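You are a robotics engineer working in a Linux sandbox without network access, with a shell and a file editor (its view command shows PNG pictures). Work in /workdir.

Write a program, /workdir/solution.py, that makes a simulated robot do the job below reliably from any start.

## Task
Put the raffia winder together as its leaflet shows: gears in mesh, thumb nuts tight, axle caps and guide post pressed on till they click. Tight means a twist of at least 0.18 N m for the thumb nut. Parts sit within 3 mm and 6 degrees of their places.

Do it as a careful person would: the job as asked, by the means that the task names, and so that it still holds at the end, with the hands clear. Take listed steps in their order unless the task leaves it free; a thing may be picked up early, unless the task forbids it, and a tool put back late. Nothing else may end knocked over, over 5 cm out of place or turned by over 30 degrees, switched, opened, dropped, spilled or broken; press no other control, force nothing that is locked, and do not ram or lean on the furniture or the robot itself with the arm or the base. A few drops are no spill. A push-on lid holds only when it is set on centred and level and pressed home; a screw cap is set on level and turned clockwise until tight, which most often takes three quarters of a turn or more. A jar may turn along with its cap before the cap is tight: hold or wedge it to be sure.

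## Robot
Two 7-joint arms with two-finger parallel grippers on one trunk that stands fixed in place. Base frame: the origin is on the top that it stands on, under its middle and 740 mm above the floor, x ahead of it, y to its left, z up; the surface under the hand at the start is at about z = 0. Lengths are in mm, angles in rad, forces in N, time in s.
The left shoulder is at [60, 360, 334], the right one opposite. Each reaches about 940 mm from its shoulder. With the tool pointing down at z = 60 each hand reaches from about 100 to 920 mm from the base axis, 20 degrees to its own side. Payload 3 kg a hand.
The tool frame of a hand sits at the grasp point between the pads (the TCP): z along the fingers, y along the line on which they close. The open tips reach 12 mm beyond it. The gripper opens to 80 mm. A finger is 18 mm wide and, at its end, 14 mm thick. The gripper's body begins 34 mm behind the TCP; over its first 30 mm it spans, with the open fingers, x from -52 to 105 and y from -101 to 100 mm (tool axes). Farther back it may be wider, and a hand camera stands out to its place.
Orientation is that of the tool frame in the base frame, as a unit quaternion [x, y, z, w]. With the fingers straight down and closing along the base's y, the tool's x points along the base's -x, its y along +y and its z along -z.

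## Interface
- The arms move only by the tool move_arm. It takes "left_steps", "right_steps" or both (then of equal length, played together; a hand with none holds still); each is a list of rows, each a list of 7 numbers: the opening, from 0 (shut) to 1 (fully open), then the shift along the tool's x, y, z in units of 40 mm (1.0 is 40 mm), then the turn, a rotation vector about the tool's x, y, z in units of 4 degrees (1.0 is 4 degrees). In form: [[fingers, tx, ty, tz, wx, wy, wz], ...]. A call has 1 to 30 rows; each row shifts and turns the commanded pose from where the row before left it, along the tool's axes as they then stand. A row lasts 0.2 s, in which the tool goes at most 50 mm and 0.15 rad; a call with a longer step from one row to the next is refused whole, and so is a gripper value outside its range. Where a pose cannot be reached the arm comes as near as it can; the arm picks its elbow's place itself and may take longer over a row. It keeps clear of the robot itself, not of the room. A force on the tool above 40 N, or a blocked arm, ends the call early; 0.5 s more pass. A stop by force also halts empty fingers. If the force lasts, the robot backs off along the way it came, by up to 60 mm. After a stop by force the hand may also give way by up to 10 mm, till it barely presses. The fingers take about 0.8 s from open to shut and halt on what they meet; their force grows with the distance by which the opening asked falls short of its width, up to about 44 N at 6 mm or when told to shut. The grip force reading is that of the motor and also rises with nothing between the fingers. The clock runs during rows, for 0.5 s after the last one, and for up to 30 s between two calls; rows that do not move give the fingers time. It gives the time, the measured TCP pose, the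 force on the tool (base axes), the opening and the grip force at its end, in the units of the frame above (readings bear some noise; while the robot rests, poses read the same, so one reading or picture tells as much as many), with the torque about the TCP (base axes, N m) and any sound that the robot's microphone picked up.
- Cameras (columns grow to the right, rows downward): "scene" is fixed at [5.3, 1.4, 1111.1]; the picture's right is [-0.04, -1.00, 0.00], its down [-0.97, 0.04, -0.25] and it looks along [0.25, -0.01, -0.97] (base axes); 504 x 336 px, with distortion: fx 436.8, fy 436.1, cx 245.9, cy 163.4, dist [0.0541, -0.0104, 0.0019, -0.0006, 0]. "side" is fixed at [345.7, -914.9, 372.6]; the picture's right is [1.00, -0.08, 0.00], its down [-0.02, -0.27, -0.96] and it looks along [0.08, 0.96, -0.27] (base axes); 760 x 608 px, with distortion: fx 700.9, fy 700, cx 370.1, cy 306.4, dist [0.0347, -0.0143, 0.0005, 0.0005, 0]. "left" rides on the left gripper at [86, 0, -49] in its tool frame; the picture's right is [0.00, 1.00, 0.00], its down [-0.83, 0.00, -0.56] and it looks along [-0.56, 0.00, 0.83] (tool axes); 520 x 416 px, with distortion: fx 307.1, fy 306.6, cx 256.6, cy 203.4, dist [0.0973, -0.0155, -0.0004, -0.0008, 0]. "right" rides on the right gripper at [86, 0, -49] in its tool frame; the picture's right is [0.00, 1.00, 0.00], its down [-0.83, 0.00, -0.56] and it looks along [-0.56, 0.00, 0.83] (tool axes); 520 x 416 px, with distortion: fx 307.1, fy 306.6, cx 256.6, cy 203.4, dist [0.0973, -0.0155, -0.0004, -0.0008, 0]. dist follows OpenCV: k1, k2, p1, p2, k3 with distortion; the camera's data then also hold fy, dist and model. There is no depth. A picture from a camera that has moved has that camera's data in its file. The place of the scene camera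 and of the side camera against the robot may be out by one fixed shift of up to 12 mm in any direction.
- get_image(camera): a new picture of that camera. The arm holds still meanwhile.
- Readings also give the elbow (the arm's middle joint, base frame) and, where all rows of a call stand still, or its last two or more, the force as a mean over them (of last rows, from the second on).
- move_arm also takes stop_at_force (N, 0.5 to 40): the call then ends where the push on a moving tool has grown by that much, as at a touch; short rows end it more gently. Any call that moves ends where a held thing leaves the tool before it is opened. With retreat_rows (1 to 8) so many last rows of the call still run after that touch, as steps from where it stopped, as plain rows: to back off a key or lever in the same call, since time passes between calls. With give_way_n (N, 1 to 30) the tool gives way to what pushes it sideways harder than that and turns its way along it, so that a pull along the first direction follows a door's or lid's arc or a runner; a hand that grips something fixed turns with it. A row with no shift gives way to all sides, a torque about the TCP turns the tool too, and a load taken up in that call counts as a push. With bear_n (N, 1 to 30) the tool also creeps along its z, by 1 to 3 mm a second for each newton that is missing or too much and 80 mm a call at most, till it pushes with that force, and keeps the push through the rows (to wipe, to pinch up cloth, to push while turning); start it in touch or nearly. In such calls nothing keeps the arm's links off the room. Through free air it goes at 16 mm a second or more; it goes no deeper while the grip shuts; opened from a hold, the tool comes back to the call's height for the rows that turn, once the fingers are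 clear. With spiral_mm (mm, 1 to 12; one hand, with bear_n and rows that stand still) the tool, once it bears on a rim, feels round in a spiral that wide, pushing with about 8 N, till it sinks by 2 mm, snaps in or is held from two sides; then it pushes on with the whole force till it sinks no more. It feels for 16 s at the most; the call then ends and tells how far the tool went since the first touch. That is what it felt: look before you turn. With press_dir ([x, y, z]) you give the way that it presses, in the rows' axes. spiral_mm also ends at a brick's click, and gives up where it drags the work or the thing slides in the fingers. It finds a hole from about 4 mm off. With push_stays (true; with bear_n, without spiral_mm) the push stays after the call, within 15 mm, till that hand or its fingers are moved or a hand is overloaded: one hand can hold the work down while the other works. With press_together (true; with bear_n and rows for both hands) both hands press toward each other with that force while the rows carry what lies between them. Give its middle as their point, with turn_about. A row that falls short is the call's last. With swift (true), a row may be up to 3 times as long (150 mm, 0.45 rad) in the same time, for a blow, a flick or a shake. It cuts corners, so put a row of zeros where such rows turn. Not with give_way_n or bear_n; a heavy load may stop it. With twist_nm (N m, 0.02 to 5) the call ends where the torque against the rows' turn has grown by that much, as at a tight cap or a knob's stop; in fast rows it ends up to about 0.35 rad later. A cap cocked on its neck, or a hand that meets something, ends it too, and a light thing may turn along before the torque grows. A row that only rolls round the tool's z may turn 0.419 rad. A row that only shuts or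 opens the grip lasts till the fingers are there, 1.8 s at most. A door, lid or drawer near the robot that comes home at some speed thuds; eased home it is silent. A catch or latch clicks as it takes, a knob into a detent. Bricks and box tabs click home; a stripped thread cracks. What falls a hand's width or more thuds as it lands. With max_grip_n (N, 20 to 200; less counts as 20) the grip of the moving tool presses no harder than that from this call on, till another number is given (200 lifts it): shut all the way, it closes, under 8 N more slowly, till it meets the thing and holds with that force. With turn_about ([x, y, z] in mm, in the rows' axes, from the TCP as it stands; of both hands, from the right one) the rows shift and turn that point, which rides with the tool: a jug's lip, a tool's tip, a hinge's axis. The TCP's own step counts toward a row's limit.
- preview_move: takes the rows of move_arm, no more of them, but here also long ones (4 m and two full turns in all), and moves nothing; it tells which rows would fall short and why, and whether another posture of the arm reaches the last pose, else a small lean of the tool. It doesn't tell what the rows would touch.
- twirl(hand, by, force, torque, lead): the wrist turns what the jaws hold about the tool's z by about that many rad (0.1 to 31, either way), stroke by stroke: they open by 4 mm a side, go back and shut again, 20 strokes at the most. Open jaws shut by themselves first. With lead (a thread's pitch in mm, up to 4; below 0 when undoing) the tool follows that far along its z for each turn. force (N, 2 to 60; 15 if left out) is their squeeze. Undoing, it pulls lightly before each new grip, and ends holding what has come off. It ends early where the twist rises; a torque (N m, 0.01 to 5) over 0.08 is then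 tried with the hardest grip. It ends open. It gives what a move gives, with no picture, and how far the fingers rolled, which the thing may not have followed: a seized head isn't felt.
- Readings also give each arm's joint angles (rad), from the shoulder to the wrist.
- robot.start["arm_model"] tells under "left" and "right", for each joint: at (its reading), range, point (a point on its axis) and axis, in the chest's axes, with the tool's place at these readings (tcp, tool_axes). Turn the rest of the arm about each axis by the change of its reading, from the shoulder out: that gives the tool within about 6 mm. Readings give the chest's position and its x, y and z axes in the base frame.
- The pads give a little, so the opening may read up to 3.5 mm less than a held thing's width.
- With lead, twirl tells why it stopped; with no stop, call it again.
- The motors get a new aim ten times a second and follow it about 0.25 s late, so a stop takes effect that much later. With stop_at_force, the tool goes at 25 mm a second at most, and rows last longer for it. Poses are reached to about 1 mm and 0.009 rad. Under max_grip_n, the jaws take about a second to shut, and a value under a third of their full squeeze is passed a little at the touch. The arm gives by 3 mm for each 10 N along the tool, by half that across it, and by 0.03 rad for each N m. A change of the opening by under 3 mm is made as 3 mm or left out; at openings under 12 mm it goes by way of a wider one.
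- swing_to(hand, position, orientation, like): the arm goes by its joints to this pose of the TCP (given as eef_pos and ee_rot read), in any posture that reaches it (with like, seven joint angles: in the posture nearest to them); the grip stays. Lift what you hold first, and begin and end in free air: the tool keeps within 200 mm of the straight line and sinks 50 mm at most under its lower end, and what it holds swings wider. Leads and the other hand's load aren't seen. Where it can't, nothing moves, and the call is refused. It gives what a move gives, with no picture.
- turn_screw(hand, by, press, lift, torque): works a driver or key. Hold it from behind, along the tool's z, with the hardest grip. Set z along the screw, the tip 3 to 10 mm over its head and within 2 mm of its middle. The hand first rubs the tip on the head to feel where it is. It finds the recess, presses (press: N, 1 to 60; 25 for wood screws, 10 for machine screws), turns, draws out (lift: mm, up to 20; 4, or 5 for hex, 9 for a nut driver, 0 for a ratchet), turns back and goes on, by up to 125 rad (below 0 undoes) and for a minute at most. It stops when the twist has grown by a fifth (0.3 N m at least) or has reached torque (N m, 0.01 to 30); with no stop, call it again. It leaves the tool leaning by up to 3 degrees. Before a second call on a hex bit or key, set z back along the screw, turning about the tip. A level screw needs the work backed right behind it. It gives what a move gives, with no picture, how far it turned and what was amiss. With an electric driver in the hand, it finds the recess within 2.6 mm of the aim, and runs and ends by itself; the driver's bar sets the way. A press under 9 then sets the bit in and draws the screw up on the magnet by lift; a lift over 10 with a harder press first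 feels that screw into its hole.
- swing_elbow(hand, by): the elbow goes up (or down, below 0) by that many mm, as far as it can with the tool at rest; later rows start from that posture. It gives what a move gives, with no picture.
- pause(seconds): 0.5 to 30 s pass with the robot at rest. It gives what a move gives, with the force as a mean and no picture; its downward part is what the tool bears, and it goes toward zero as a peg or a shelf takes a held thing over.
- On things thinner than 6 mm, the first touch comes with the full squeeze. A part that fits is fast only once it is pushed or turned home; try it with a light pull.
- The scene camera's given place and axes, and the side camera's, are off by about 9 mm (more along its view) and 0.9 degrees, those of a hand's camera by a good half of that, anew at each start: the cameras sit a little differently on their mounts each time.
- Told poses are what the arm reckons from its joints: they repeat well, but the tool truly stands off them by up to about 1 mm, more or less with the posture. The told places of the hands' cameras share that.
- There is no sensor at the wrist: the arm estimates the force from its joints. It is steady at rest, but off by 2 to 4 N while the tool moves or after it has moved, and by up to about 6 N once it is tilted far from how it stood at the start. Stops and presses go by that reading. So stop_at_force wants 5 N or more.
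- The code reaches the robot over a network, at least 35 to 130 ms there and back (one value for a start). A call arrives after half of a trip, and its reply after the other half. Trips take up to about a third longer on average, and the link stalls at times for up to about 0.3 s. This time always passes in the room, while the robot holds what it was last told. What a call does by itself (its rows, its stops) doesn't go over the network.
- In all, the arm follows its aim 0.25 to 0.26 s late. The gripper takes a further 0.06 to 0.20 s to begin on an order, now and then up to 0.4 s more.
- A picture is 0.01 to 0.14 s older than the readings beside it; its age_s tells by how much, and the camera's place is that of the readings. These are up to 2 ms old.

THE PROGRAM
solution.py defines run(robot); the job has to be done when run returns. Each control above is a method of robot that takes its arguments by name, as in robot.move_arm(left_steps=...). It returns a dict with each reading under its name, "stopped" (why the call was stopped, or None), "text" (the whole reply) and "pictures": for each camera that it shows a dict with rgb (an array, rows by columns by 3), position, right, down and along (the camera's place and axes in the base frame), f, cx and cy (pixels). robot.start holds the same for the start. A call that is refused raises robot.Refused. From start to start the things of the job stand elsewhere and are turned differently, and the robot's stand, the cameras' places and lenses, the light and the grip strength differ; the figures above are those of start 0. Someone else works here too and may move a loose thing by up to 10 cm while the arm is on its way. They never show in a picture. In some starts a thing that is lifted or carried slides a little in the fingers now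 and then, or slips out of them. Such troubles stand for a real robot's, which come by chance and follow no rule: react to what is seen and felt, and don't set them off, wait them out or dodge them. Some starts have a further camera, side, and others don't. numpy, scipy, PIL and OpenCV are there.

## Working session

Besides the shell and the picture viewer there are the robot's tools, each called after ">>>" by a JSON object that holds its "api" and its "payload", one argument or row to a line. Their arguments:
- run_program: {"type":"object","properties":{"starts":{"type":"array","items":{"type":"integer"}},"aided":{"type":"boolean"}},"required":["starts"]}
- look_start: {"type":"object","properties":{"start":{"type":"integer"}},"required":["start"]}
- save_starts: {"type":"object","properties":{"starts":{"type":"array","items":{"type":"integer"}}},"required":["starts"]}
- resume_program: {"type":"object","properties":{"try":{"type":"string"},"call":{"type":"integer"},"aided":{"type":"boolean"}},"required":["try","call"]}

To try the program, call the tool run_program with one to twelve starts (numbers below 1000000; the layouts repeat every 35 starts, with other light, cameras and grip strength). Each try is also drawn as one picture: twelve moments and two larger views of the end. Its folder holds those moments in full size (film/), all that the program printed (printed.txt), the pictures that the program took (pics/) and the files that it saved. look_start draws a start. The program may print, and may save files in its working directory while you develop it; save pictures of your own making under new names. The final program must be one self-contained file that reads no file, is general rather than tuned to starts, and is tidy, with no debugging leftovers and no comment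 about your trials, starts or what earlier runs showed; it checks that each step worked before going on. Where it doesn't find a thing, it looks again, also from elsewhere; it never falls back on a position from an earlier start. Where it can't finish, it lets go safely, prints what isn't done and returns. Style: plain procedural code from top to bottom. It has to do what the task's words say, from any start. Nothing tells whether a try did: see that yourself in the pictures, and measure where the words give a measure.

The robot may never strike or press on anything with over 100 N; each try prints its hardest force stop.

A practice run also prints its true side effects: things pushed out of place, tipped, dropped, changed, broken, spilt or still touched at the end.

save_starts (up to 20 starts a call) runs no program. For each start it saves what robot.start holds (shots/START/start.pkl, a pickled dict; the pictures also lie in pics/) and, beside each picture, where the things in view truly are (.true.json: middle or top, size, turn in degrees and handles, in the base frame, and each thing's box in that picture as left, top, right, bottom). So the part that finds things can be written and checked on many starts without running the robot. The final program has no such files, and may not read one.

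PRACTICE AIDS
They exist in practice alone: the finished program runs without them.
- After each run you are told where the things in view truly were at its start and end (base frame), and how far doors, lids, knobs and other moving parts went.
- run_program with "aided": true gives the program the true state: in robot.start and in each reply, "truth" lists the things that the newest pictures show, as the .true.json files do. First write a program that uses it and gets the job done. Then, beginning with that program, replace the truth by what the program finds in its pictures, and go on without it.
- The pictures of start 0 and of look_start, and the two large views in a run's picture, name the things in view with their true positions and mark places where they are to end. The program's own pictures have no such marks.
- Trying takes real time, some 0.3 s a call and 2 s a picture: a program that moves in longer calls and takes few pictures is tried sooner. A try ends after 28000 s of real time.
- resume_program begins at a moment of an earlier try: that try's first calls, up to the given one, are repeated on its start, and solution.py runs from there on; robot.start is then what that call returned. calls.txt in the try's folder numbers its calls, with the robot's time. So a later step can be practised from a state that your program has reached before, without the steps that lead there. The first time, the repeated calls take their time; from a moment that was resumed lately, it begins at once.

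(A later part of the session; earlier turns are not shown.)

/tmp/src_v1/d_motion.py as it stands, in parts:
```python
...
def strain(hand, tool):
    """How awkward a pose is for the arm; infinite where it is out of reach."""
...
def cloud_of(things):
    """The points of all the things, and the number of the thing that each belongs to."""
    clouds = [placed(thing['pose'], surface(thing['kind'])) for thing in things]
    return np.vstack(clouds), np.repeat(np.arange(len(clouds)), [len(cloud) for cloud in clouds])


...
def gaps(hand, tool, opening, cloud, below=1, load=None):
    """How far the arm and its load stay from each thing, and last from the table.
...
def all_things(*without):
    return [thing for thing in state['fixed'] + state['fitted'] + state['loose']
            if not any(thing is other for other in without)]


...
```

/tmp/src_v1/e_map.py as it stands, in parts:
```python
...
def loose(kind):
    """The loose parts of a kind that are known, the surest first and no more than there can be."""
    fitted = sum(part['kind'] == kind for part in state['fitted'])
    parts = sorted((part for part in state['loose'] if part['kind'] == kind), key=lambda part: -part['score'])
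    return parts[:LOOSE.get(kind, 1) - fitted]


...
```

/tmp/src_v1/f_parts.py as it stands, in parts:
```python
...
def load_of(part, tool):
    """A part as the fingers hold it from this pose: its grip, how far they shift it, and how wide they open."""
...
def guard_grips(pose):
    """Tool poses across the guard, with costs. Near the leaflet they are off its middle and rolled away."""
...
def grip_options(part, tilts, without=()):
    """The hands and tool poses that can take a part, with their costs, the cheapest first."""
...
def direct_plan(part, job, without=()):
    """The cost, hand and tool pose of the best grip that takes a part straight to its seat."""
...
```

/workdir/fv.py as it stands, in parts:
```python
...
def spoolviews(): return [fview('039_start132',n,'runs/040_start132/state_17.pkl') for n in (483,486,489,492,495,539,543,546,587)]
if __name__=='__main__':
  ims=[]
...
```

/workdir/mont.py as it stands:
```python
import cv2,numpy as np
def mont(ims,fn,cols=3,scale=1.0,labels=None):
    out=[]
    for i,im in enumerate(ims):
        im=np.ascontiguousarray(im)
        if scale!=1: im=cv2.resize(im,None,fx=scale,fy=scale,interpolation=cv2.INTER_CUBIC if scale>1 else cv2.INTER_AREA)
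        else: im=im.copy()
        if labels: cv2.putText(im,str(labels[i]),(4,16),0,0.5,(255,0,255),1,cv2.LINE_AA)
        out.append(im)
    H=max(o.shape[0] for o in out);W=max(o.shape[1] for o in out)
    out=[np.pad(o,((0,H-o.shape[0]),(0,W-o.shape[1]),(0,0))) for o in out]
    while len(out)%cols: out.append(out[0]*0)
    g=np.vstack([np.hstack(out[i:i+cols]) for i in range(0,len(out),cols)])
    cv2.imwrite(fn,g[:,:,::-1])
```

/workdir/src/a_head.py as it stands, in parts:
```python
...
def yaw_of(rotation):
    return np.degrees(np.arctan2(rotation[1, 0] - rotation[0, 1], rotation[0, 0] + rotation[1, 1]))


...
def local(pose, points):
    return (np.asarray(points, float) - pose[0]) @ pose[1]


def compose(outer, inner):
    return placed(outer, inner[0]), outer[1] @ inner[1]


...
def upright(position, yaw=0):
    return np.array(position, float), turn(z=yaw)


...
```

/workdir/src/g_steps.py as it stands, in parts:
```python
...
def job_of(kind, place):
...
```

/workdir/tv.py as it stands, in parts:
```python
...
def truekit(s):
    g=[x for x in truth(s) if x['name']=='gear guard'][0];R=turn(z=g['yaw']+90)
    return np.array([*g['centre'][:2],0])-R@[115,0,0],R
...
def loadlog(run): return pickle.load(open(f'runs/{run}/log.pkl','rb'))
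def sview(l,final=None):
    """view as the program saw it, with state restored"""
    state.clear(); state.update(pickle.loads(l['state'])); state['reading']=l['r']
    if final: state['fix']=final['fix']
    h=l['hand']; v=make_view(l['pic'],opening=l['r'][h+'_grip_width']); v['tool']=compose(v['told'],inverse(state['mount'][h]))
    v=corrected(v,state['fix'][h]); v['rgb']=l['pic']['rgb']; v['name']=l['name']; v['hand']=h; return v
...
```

View /workdir/v/a.png

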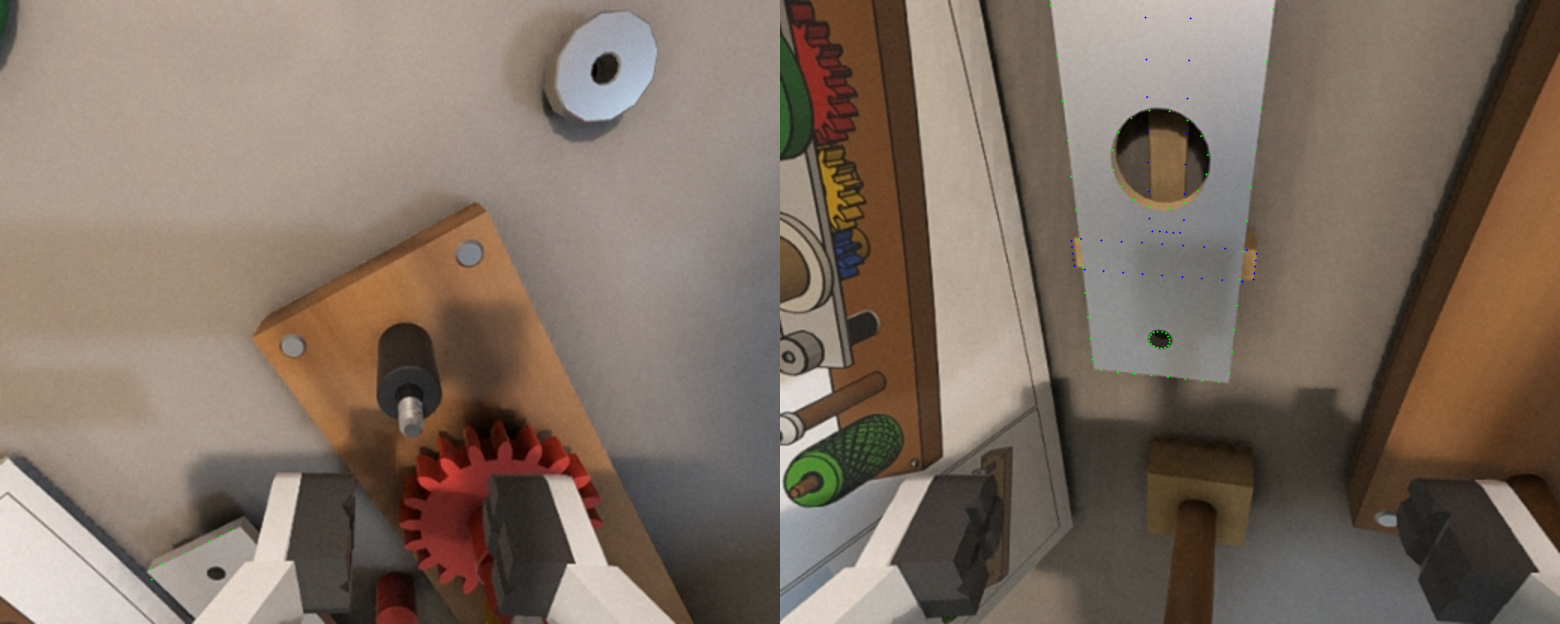

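```bash
cd /workdir; export OMP_NUM_THREADS=1 OPENBLAS_NUM_THREADS=1 PYTHONPATH=.:$PYTHONPATH; cat > /tmp/s.py <<'EOF'
from tv import *
import glob,re
est={}
for f in glob.glob('runs/0[234]*/dev.txt'):
    m=re.search(r'survey leaflet \[array\(\[([^\]]*)\]',open(f).read())
    if m: est.setdefault(int(f.split('start')[1].split('/')[0])%35,[]).append(float(m[1].split(',')[0]))
for s in range(35):
    K=truekit(s);T=[]
    for f in glob.glob(f'shots/{s}/pics/*.true.json'): T+=json.load(open(f))['things']
    t=[x for x in T if x['name']=='leaflet']
    print(s,K[0],[(local(K,x['centre']).round(),x['size'],x['yaw']) for x in t[:1]],np.round(est.get(s,[])[:6]))
EOF
python /tmp/s.py; grep "survey" runs/040_start137/dev.txt | cut -c1-80; grep -h "pick guard" runs/03[67]*/dev.txt | cut -c1-100
```

```text
0 [385.  65.   0.] [] [170. 171. 171. 171. 171.]
1 [ 335. -135.    0.] [] [178. 179. 178. 178.]
2 [385. -35.   0.] [] [179. 179. 178. 179. 179. 179.]
3 [ 385. -235.    0.] [] [168. 167. 168.]
4 [385. -35.   0.] [] [179. 180. 180. 180.]
5 [385. -35.   0.] [] [181. 180. 180. 181. 181.]
6 [385.  65.   0.] [] [164. 164. 164. 164. 164.]
7 [318.68  56.32   0.  ] [] [175. 175. 177. 175. 175.]
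8 [385. -35.   0.] [] [170. 169. 170. 170. 170. 170.]
9 [385. -35.   0.] [] [179. 179. 179. 179. 179.]
10 [335. -85.   0.] [] [181.]
11 [385. -85.   0.] [] [174.]
12 [385.  15.   0.] [] [174. 173.]
13 [385. -35.   0.] [] [179. 179.]
14 [385.  65.   0.] [] [165. 167. 166. 166.]
15 [ 385. -135.    0.] [] [166. 166.]
16 [385. -35.   0.] [] [166. 166.]
17 [385. -35.   0.] [] [181. 181. 180.]
18 [385. -35.   0.] [] [158. 158. 158.]
19 [385. -85.   0.] [] [180. 179. 179.]
20 [385. -35.   0.] [] [171. 171.]
21 [335. -85.   0.] [] [179. 180. 179.]
22 [ 335. -135.    0.] [] [174. 177.]
23 [335. -35.   0.] [] [179. 179. 179.]
24 [385. 165.   0.] [] [171. 169.]
25 [ 385. -135.    0.] [] [170. 170.]
26 [385.  65.   0.] [] [179. 179.]
27 [385.  65.   0.] [] [179. 179.]
28 [385.  65.   0.] [] [174. 175. 175. 176.]
29 [385.  15.   0.] [] [168.]
30 [385. 165.   0.] [] [166.]
31 [385. -35.   0.] [] [178.]
32 [385. -35.   0.] [] [158. 159.]
33 [385.  65.   0.] [] [178. 179.]
34 [ 385. -135.    0.] [] [178.]
[54] survey leaflet [array([158.,  27.,   0.])] guard:1.00 post:1.00 wheel:0.78 
[261] pick guard [ 451.5 -134.7   12. ] r424 y64 t0 ro0 score 1 True w 43.6 err [ 1.5  0.3 -0.5] til
[235] pick guard [500.3 -35.2  12.5] r516 y57 t0 ro0 score 1 True w 43.2 err [ 0.3 -0.2  0. ] tilt 0
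[251] pick guard [ 486.8 -234.8   11.7] r434 y79 t0 ro-4 score 1 False w 55.5 err [-13.2   0.2  -0.8
[257] pick guard [ 486.7 -233.9   11.7] r435 y79 t0 ro-4 score 1 True w 43.2 err [-0.3  0.1 -0.8] ti
[188] pick guard [499.8 -34.3  12.2] r517 y57 t0 ro0 score 1 True w 43.6 err [-0.2  0.7 -0.3] tilt 0
[222] pick guard [486.1  65.2  12.2] r573 y48 t0 ro-4 score 1 False w 55.6 err [-13.9   0.2  -0.3] t
[228] pick guard [485.3  67.4  12.3] r573 y48 t0 ro-4 score 1 True w 43.3 err [-0.7  0.4 -0.2] tilt 
[244] pick guard [399.2 -25.4  11.7] r435 y-1 t0 ro0 score 1 True w 43.4 err [-0.8 -0.4 -0.8] tilt 0
[109] pick guard [486.8 -35.4  12.2] l610 y-44 t0 ro4 score 1 False w 55.5 err [-13.2  -0.4  -0.3] t
[115] pick guard [487.1 -34.1  12.4] l608 y-44 t-0 ro-0 score 1 True w 43.7 err [ 0.1 -0.1 -0.1] til
[255] pick guard [479.2 340.1  -0.1] l402 y34 t0 ro0 score 1 True w 43.1 err [-0.8 -0.9 -0.6] tilt 0
[217] pick guard [500.2 -35.7  12. ] r516 y57 t0 ro0 score 1 True w 43.4 err [ 0.2 -0.7 -0.5] tilt 0
[221] pick guard [450.5 -85.   12. ] r448 y59 t0 ro0 score 1 True w 43.7 err [ 0.5  0.  -0.5] tilt 0
[237] pick guard [500.8  15.1  12.2] r549 y53 t-0 ro-4 score 1 True w 43.9 err [ 0.8  0.1 -0.3] tilt
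[203] pick guard [486.7 -35.6  11.5] r512 y57 t-0 ro-4 score 1 False w 55.6 err [-13.3  -0.6  -1. ] 
[209] pick guard [486.3 -34.6  11.5] r508 y56 t0 ro-0 score 1 True w 43.6 err [ 0.3 -0.6 -1. ] tilt 
[218] pick guard [500.2  65.1  12.4] r578 y48 t0 ro0 score 1 True w 43.7 err [ 0.2  0.1 -0.1] tilt 0
[218] pick guard [500.  -34.8  12.1] r517 y57 t0 ro0 score 1 True w 43.3 err [-0.   0.2 -0.4] tilt 0
[236] pick guard [490.2 -38.6  12.3] r521 y64 t-0 ro-1 score 1 True w 43.9 err [ 0.2 -0.6 -0.2] tilt
[232] pick guard [486.2  66.   12.3] r676 y39 t0 ro-4 score 1 False w 55.9 err [-13.8   1.   -0.2] t
[238] pick guard [485.2  65.3  12.3] r574 y48 t-0 ro-4 score 1 True w 43.5 err [ 0.2  0.3 -0.2] tilt
[217] pick guard [ 487.2 -135.    12.2] r464 y67 t0 ro-4 score 1 False w 55.5 err [-12.8  -0.   -0.3
[223] pick guard [ 487.  -133.9   12. ] r465 y67 t0 ro-4 score 1 True w 43.5 err [ 0.   0.1 -0.5] ti
[252] pick guard [486.3 -35.2  12. ] r511 y56 t0 ro-4 score 1 False w 55.6 err [-13.7  -0.2  -0.5] t
[258] pick guard [484.9 -33.7  12.1] r512 y56 t0 ro-4 score 1 True w 43.4 err [-1.1 -0.7 -0.4] tilt 
[255] pick guard [499.8 -34.8  12.3] r517 y57 t0 ro0 score 1 True w 43.8 err [-0.2  0.2 -0.2] tilt 0
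[196] pick guard [487.  -35.4  12.3] r602 y45 t0 ro-8 score 1 False w 56.0 err [-13.   -0.4  -0.2] t
[199] pick guard [490.3 -35.7  12. ] r509 y56 t-0 ro-4 score 1 False w 63.1 err [ 0.3 -0.7 -0.5] til
[205] pick guard [490.1 -35.5  12. ] r513 y57 t0 ro-4 score 1 False w 56.2 err [ 0.1 -0.5 -0.5] tilt
[214] pick guard [487.6 -34.7  12.1] l604 y-43 t-0 ro4 score 1 True w 43.7 err [-0.4  0.3 -0.4] tilt
[229] pick guard [240.5  19.6  -0. ] r405 y42 t0 ro0 score 1 True w 43.7 err [-0.5 -0.4 -0.5] tilt 0
[264] pick guard [500.5 -84.3  12.8] r491 y62 t0 ro0 score 1 True w 43.6 
[280] pick guard [ 449.6 -135.    11.9] r423 y64 t0 ro0 score 1 True w 43.5 err [-0.4  0.  -0.6] til
[97] pick guard [450.8 -35.5  11.8] l581 y-41 t0 ro0 score 1 True w 43.8 err [ 0.8 -0.5 -0.7] tilt 0
[226] pick guard [458.3 300.    0.2] l382 y-6 t0 ro0 score 1 True w 43.4 err [ 0.3  0.  -0.3] tilt 0
[237] pick guard [487.1 164.3  12.4] r644 y41 t0 ro-4 score 1 False w 55.8 err [-12.9  -0.7  -0.1] t
[243] pick guard [486.5 164.9  12.3] r642 y41 t-0 ro-0 score 1 True w 43.2 err [ 0.5 -1.1 -0.2] tilt
[213] pick guard [ 486.9 -134.7   12.6] r464 y67 t0 ro-4 score 1 False w 55.5 err [-13.1   0.3   0.1
[219] pick guard [ 486.7 -133.2   12.5] r461 y67 t-0 ro-0 score 1 True w 43.5 err [-0.3 -0.2  0. ] t
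[416] pick guard [499.9  65.2  11.8] l548 y-52 t-0 ro4 score 1 True w 43.7 err [-0.1  0.2 -0.7] tilt
[537] pick guard [241.  -79.7   0.2] r330 y80 t0 ro0 score 1 True w 43.3 err [ 1.   0.3 -0.3] tilt 0
```

```bash
cd /workdir; export OMP_NUM_THREADS=1 OPENBLAS_NUM_THREADS=1 PYTHONPATH=.:$PYTHONPATH; cat > gg.py <<'EOF'
from tv import *
import collections
def setup(run='040_start137',n=229):
    l=[l for l in loadlog(run) if int(l['name'].split()[0])==n][0]
    return sview(l)
def report(g,without=(),top=6):
    things=all_things(*without);cloud=cloud_of(things);rows=[]
    for tool,cost in guard_grips(g['pose']):
        ld=load_of(g,tool);G=gaps('right',tool,ld['opening'],cloud);lo=local(g['pose'],tool[0])
        if min(strain(h,tool) for h in HANDS)<99: rows.append((round(G.min(),1),(things+[dict(kind='table')])[G.argmin()]['kind'],lo.round().tolist(),round(np.degrees(np.arcsin(tool[1][2,1]))),round(cost,1)))
    rows.sort(key=lambda r:-r[0])
    for r in rows[:top]: print('   ',*r)
    print('   ',collections.Counter(r[1] for r in rows))
if __name__=='__main__':
  v=setup();g=loose('guard')[0];K=state['kit']['right'];job=job_of('guard',TALL_AXLE)
  cap=[p for p in loose('cap') if p['pose'][0][0]>400][0]
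  print([local(K,t['pose'][0]) for t in state['fixed'] if t['kind']=='leaflet'],[yaw_of(K[1].T@t['pose'][1]) for t in state['fixed'] if t['kind']=='leaflet'])
  for x in (115,102,98,94):
    g['pose']=compose(K,upright([x,0,12]))
    print(x,'direct',direct_plan(g,job)[0],'cap opts',len(grip_options(cap,ALL_TILTS)),'without cap',len(grip_options(g,ALL_TILTS,[cap])));report(g);print('  no cap');report(g,[cap])
EOF
python gg.py
```

```text
[array([158.,  27.,   0.])] [np.float64(-1.5)]
115 direct 123.42842565363873 cap opts 52 without cap 1
    0.5 base [-14.0, 100.0, 9.0] -8 5.8
    0.4 leaflet [-14.0, 100.0, 11.0] -4 4.8
    0.0 leaflet [-0.0, -42.0, 7.0] 0 1.1
    0.0 leaflet [-0.0, -42.0, 7.0] 0 1.1
    0.0 leaflet [0.0, -35.0, 7.0] 0 0.8
    0.0 leaflet [0.0, -35.0, 7.0] 0 0.8
    Counter({'leaflet': 484, 'base': 161, 'post': 2, 'small gear': 1})
  no cap
    0.5 base [-14.0, 100.0, 9.0] -8 5.8
    0.4 leaflet [-14.0, 100.0, 11.0] -4 4.8
    0.0 leaflet [-0.0, -42.0, 7.0] 0 1.1
    0.0 leaflet [-0.0, -42.0, 7.0] 0 1.1
    0.0 leaflet [0.0, -35.0, 7.0] 0 0.8
    0.0 leaflet [0.0, -35.0, 7.0] 0 0.8
    Counter({'leaflet': 484, 'base': 161, 'post': 2, 'small gear': 1})
102 direct inf cap opts 22 without cap 4
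    0.0 leaflet [-0.0, -42.0, 7.0] 0 1.1
    0.0 leaflet [-0.0, -42.0, 7.0] 0 1.1
    0.0 leaflet [0.0, -35.0, 7.0] 0 0.8
    0.0 leaflet [0.0, -35.0, 7.0] 0 0.8
    0.0 base [0.0, -28.0, 7.0] 0 0.5
    0.0 base [0.0, -28.0, 7.0] 0 0.5
    Counter({'base': 503, 'leaflet': 108, 'cap': 18, 'middle gear': 12, 'small gear': 7})
  no cap
    0.7 leaflet [-8.0, -35.0, 12.0] 0 5.9
    0.7 leaflet [-8.0, -35.0, 12.0] 0 5.9
    0.7 leaflet [-8.0, -35.0, 13.0] 0 7.8
    0.7 leaflet [-8.0, -35.0, 13.0] 0 7.8
    0.4 leaflet [-4.0, -35.0, 6.0] -4 2.3
    0.4 leaflet [-4.0, -35.0, 6.0] 4 2.3
    Counter({'base': 503, 'leaflet': 126, 'middle gear': 12, 'small gear': 7})
98 direct inf cap opts 8 without cap 18
    0.0 leaflet [-0.0, -42.0, 7.0] 0 1.1
    0.0 leaflet [-0.0, -42.0, 7.0] 0 1.1
    0.0 leaflet [0.0, -35.0, 7.0] 0 0.8
    0.0 leaflet [0.0, -35.0, 7.0] 0 0.8
    0.0 base [0.0, -28.0, 7.0] 0 0.5
    0.0 base [0.0, -28.0, 7.0] 0 0.5
    Counter({'base': 554, 'leaflet': 52, 'cap': 34, 'small gear': 8})
  no cap
    3.7 leaflet [-4.0, -42.0, 12.0] -4 8.6
    3.7 leaflet [-4.0, -42.0, 12.0] 4 8.6
    3.6 middle gear [-4.0, -42.0, 11.0] -4 6.8
    3.6 middle gear [-4.0, -42.0, 11.0] 4 6.8
    2.6 base [-4.0, -42.0, 8.0] -4 3.6
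    2.6 base [-4.0, -42.0, 8.0] 4 3.6
    Counter({'base': 560, 'leaflet': 72, 'small gear': 14, 'middle gear': 2})
94 direct inf cap opts 4 without cap 24
    0.0 leaflet [-0.0, -42.0, 7.0] 0 1.1
    0.0 leaflet [-0.0, -42.0, 7.0] 0 1.1
    0.0 leaflet [0.0, -35.0, 7.0] 0 0.8
    0.0 leaflet [0.0, -35.0, 7.0] 0 0.8
    0.0 base [0.0, -28.0, 7.0] 0 0.5
    0.0 base [0.0, -28.0, 7.0] 0 0.5
    Counter({'base': 579, 'cap': 36, 'leaflet': 18, 'middle gear': 8, 'small gear': 7})
  no cap
    3.8 leaflet [-0.0, -42.0, 11.0] -4 6.3
    3.8 leaflet [-0.0, -42.0, 11.0] 4 6.3
    3.7 leaflet [-0.0, -42.0, 12.0] -4 8.1
    3.7 leaflet [-0.0, -42.0, 12.0] 4 8.1
    2.8 base [-0.0, -42.0, 8.0] -4 3.1
    2.8 base [-0.0, -42.0, 8.0] 4 3.1
    Counter({'base': 593, 'leaflet': 30, 'small gear': 13, 'middle gear': 12})
```

```bash
cd /workdir; cat > solution.py <<'EOF'
def run(robot):
    s=robot.start
    print({k:v for k,v in s.items() if k.startswith(('right_e','right_f','right_m','right_g','stopped','t')) and k not in('text','truth')})
    robot.get_image(camera='right');robot.get_image(camera='side')
EOF
```

```text
(no output)
```

>>> {"api": "resume_program", "payload": {
  "try": "039_start137",
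  "call": 156
}}

```text
start 137: the program ran to its end; ended at 285 s after 2 calls; force stops 0; side effects: wn big is still touched; picture: runs/043_start137/film.png
truly, at the start (base frame, mm): brass bush middle [225.0, -193.0, 5.0], turned -25.0 degrees; brass bush middle [263.0, 94.0, 5.0], turned 97.0 degrees; brass bush middle [370.0, -344.0, 5.0], turned -75.0 degrees; large gear middle [344.0, -409.0, 20.0], turned 98.0 degrees; small gear middle [270.0, -72.0, 20.0], turned 84.0 degrees; middle gear middle [165.0, 110.0, 9.0], turned 155.0 degrees; pillar middle [436.0, 265.0, 14.0], turned 138.0 degrees; pillar middle [301.0, 0.0, 14.0], turned 9.0 degrees; gear guard middle [500.0, -35.0, 15.0], turned -90.0 degrees; hand wheel middle [453.0, -356.0, 20.0], turned 8.0 degrees; reel middle [328.0, 197.0, 27.0], turned -160.0 degrees; card core middle [499.0, 400.0, 24.0], turned -171.0 degrees; top flange middle [207.0, 282.0, 9.0], turned -117.0 degrees; small raffia spool middle [328.0, 313.0, 25.0], turned -3.0 degrees; thumb nut middle [216.0, -269.0, 7.0], turned 127.0 degrees; thumb nut middle [301.0, -237.0, 7.0], turned -132.0 degrees
truly, at the end (base frame, mm): brass bush middle [385.0, -37.0, 23.0], turned 54.0 degrees; large gear middle [385.0, -130.0, 57.0], turned 160.0 degrees; small gear middle [385.0, -37.0, 48.0], turned 96.0 degrees; middle gear middle [385.0, -76.0, 37.0], turned 154.0 degrees; pillar middle [436.0, 265.0, 14.0], turned 138.0 degrees; pillar middle [301.0, 0.0, 14.0], turned 9.0 degrees; gear guard middle [500.0, -35.0, 15.0], turned -90.0 degrees; hand wheel middle [453.0, -356.0, 20.0], turned 8.0 degrees; reel middle [328.0, 197.0, 27.0], turned -160.0 degrees; card core middle [499.0, 400.0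, 24.0], turned -171.0 degrees; top flange middle [207.0, 282.0, 9.0], turned -117.0 degrees; small raffia spool middle [328.0, 313.0, 25.0], turned -3.0 degrees; thumb nut middle [216.0, -269.0, 7.0], turned 127.0 degrees; thumb nut middle [301.0, -237.0, 7.0], turned -132.0 degrees; axle cap middle [223.0, 45.0, 10.0], turned 146.0 degrees; axle cap middle [452.0, -78.0, 10.0], turned -96.0 degrees
{'stopped': "stopped in row 18 (right hand): the force on the tool changed by as much as was asked; the commanded pose now lies on the row's line, as far along as the tool got", 't': 285.1, 'right_eef_pos': [385.3, -128.2, 76.9], 'right_ee_rot': [-0.573, 0.813, -0.058, -0.082], 'right_force': [-1.3, -0.3, 1.4], 'right_moment': [-0.18, -0.1, -0.08], 'right_grip_width': 13.4, 'right_grasp_force': 26.4, 'right_elbow': [200.1, -314.0, 625.1], 'stopped in row 18 (right hand)': "the force on the tool changed by as much as was asked; the commanded pose now lies on the row's line, as far along as the tool got"}
```

>>> {"api": "resume_program", "payload": {
  "try": "039_start137",
  "call": 177
}}

```text
start 137: the program ran to its end; ended at 325 s after 2 calls; force stops 0; side effects: wn big is still touched; picture: runs/044_start137/film.png
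truly, at the start (base frame, mm): brass bush middle [225.0, -193.0, 5.0], turned -25.0 degrees; brass bush middle [263.0, 94.0, 5.0], turned 97.0 degrees; brass bush middle [370.0, -344.0, 5.0], turned -75.0 degrees; large gear middle [344.0, -409.0, 20.0], turned 98.0 degrees; small gear middle [270.0, -72.0, 20.0], turned 84.0 degrees; middle gear middle [165.0, 110.0, 9.0], turned 155.0 degrees; pillar middle [436.0, 265.0, 14.0], turned 138.0 degrees; pillar middle [301.0, 0.0, 14.0], turned 9.0 degrees; gear guard middle [500.0, -35.0, 15.0], turned -90.0 degrees; hand wheel middle [453.0, -356.0, 20.0], turned 8.0 degrees; reel middle [328.0, 197.0, 27.0], turned -160.0 degrees; card core middle [499.0, 400.0, 24.0], turned -171.0 degrees; top flange middle [207.0, 282.0, 9.0], turned -117.0 degrees; small raffia spool middle [328.0, 313.0, 25.0], turned -3.0 degrees; thumb nut middle [216.0, -269.0, 7.0], turned 127.0 degrees; thumb nut middle [301.0, -237.0, 7.0], turned -132.0 degrees
truly, at the end (base frame, mm): brass bush middle [385.0, -130.0, 23.0], turned -92.0 degrees; brass bush middle [385.0, -37.0, 23.0], turned 55.0 degrees; large gear middle [384.0, -130.0, 111.0], turned 175.0 degrees; small gear middle [385.0, -37.0, 48.0], turned 89.0 degrees; middle gear middle [385.0, -76.0, 37.0], turned 161.0 degrees; pillar middle [436.0, 265.0, 14.0], turned 138.0 degrees; pillar middle [301.0, 0.0, 14.0], turned 9.0 degrees; gear guard middle [500.0, -35.0, 15.0], turned -90.0 degrees; hand wheel middle [453.0, -356.0, 20.0], turned 8.0 degrees; reel middle [328.0, 197.0, 27.0], turned -160.0 degrees; card core middle [499.0, 400.0, 24.0], turned -171.0 degrees; top flange middle [207.0, 282.0, 9.0], turned -117.0 degrees; small raffia spool middle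 [328.0, 313.0, 25.0], turned -3.0 degrees; thumb nut middle [216.0, -269.0, 7.0], turned 127.0 degrees; thumb nut middle [301.0, -237.0, 7.0], turned -132.0 degrees; axle cap middle [223.0, 45.0, 10.0], turned 146.0 degrees
{'stopped': None, 't': 324.5, 'right_eef_pos': [384.8, -127.5, 124.2], 'right_ee_rot': [-0.517, 0.85, -0.054, -0.086], 'right_force': [-0.9, 0.9, -1.4], 'right_moment': [0.06, -0.03, -0.1], 'right_grip_width': 18.6, 'right_grasp_force': 26.4, 'right_elbow': [148.1, -311.0, 645.1]}
```

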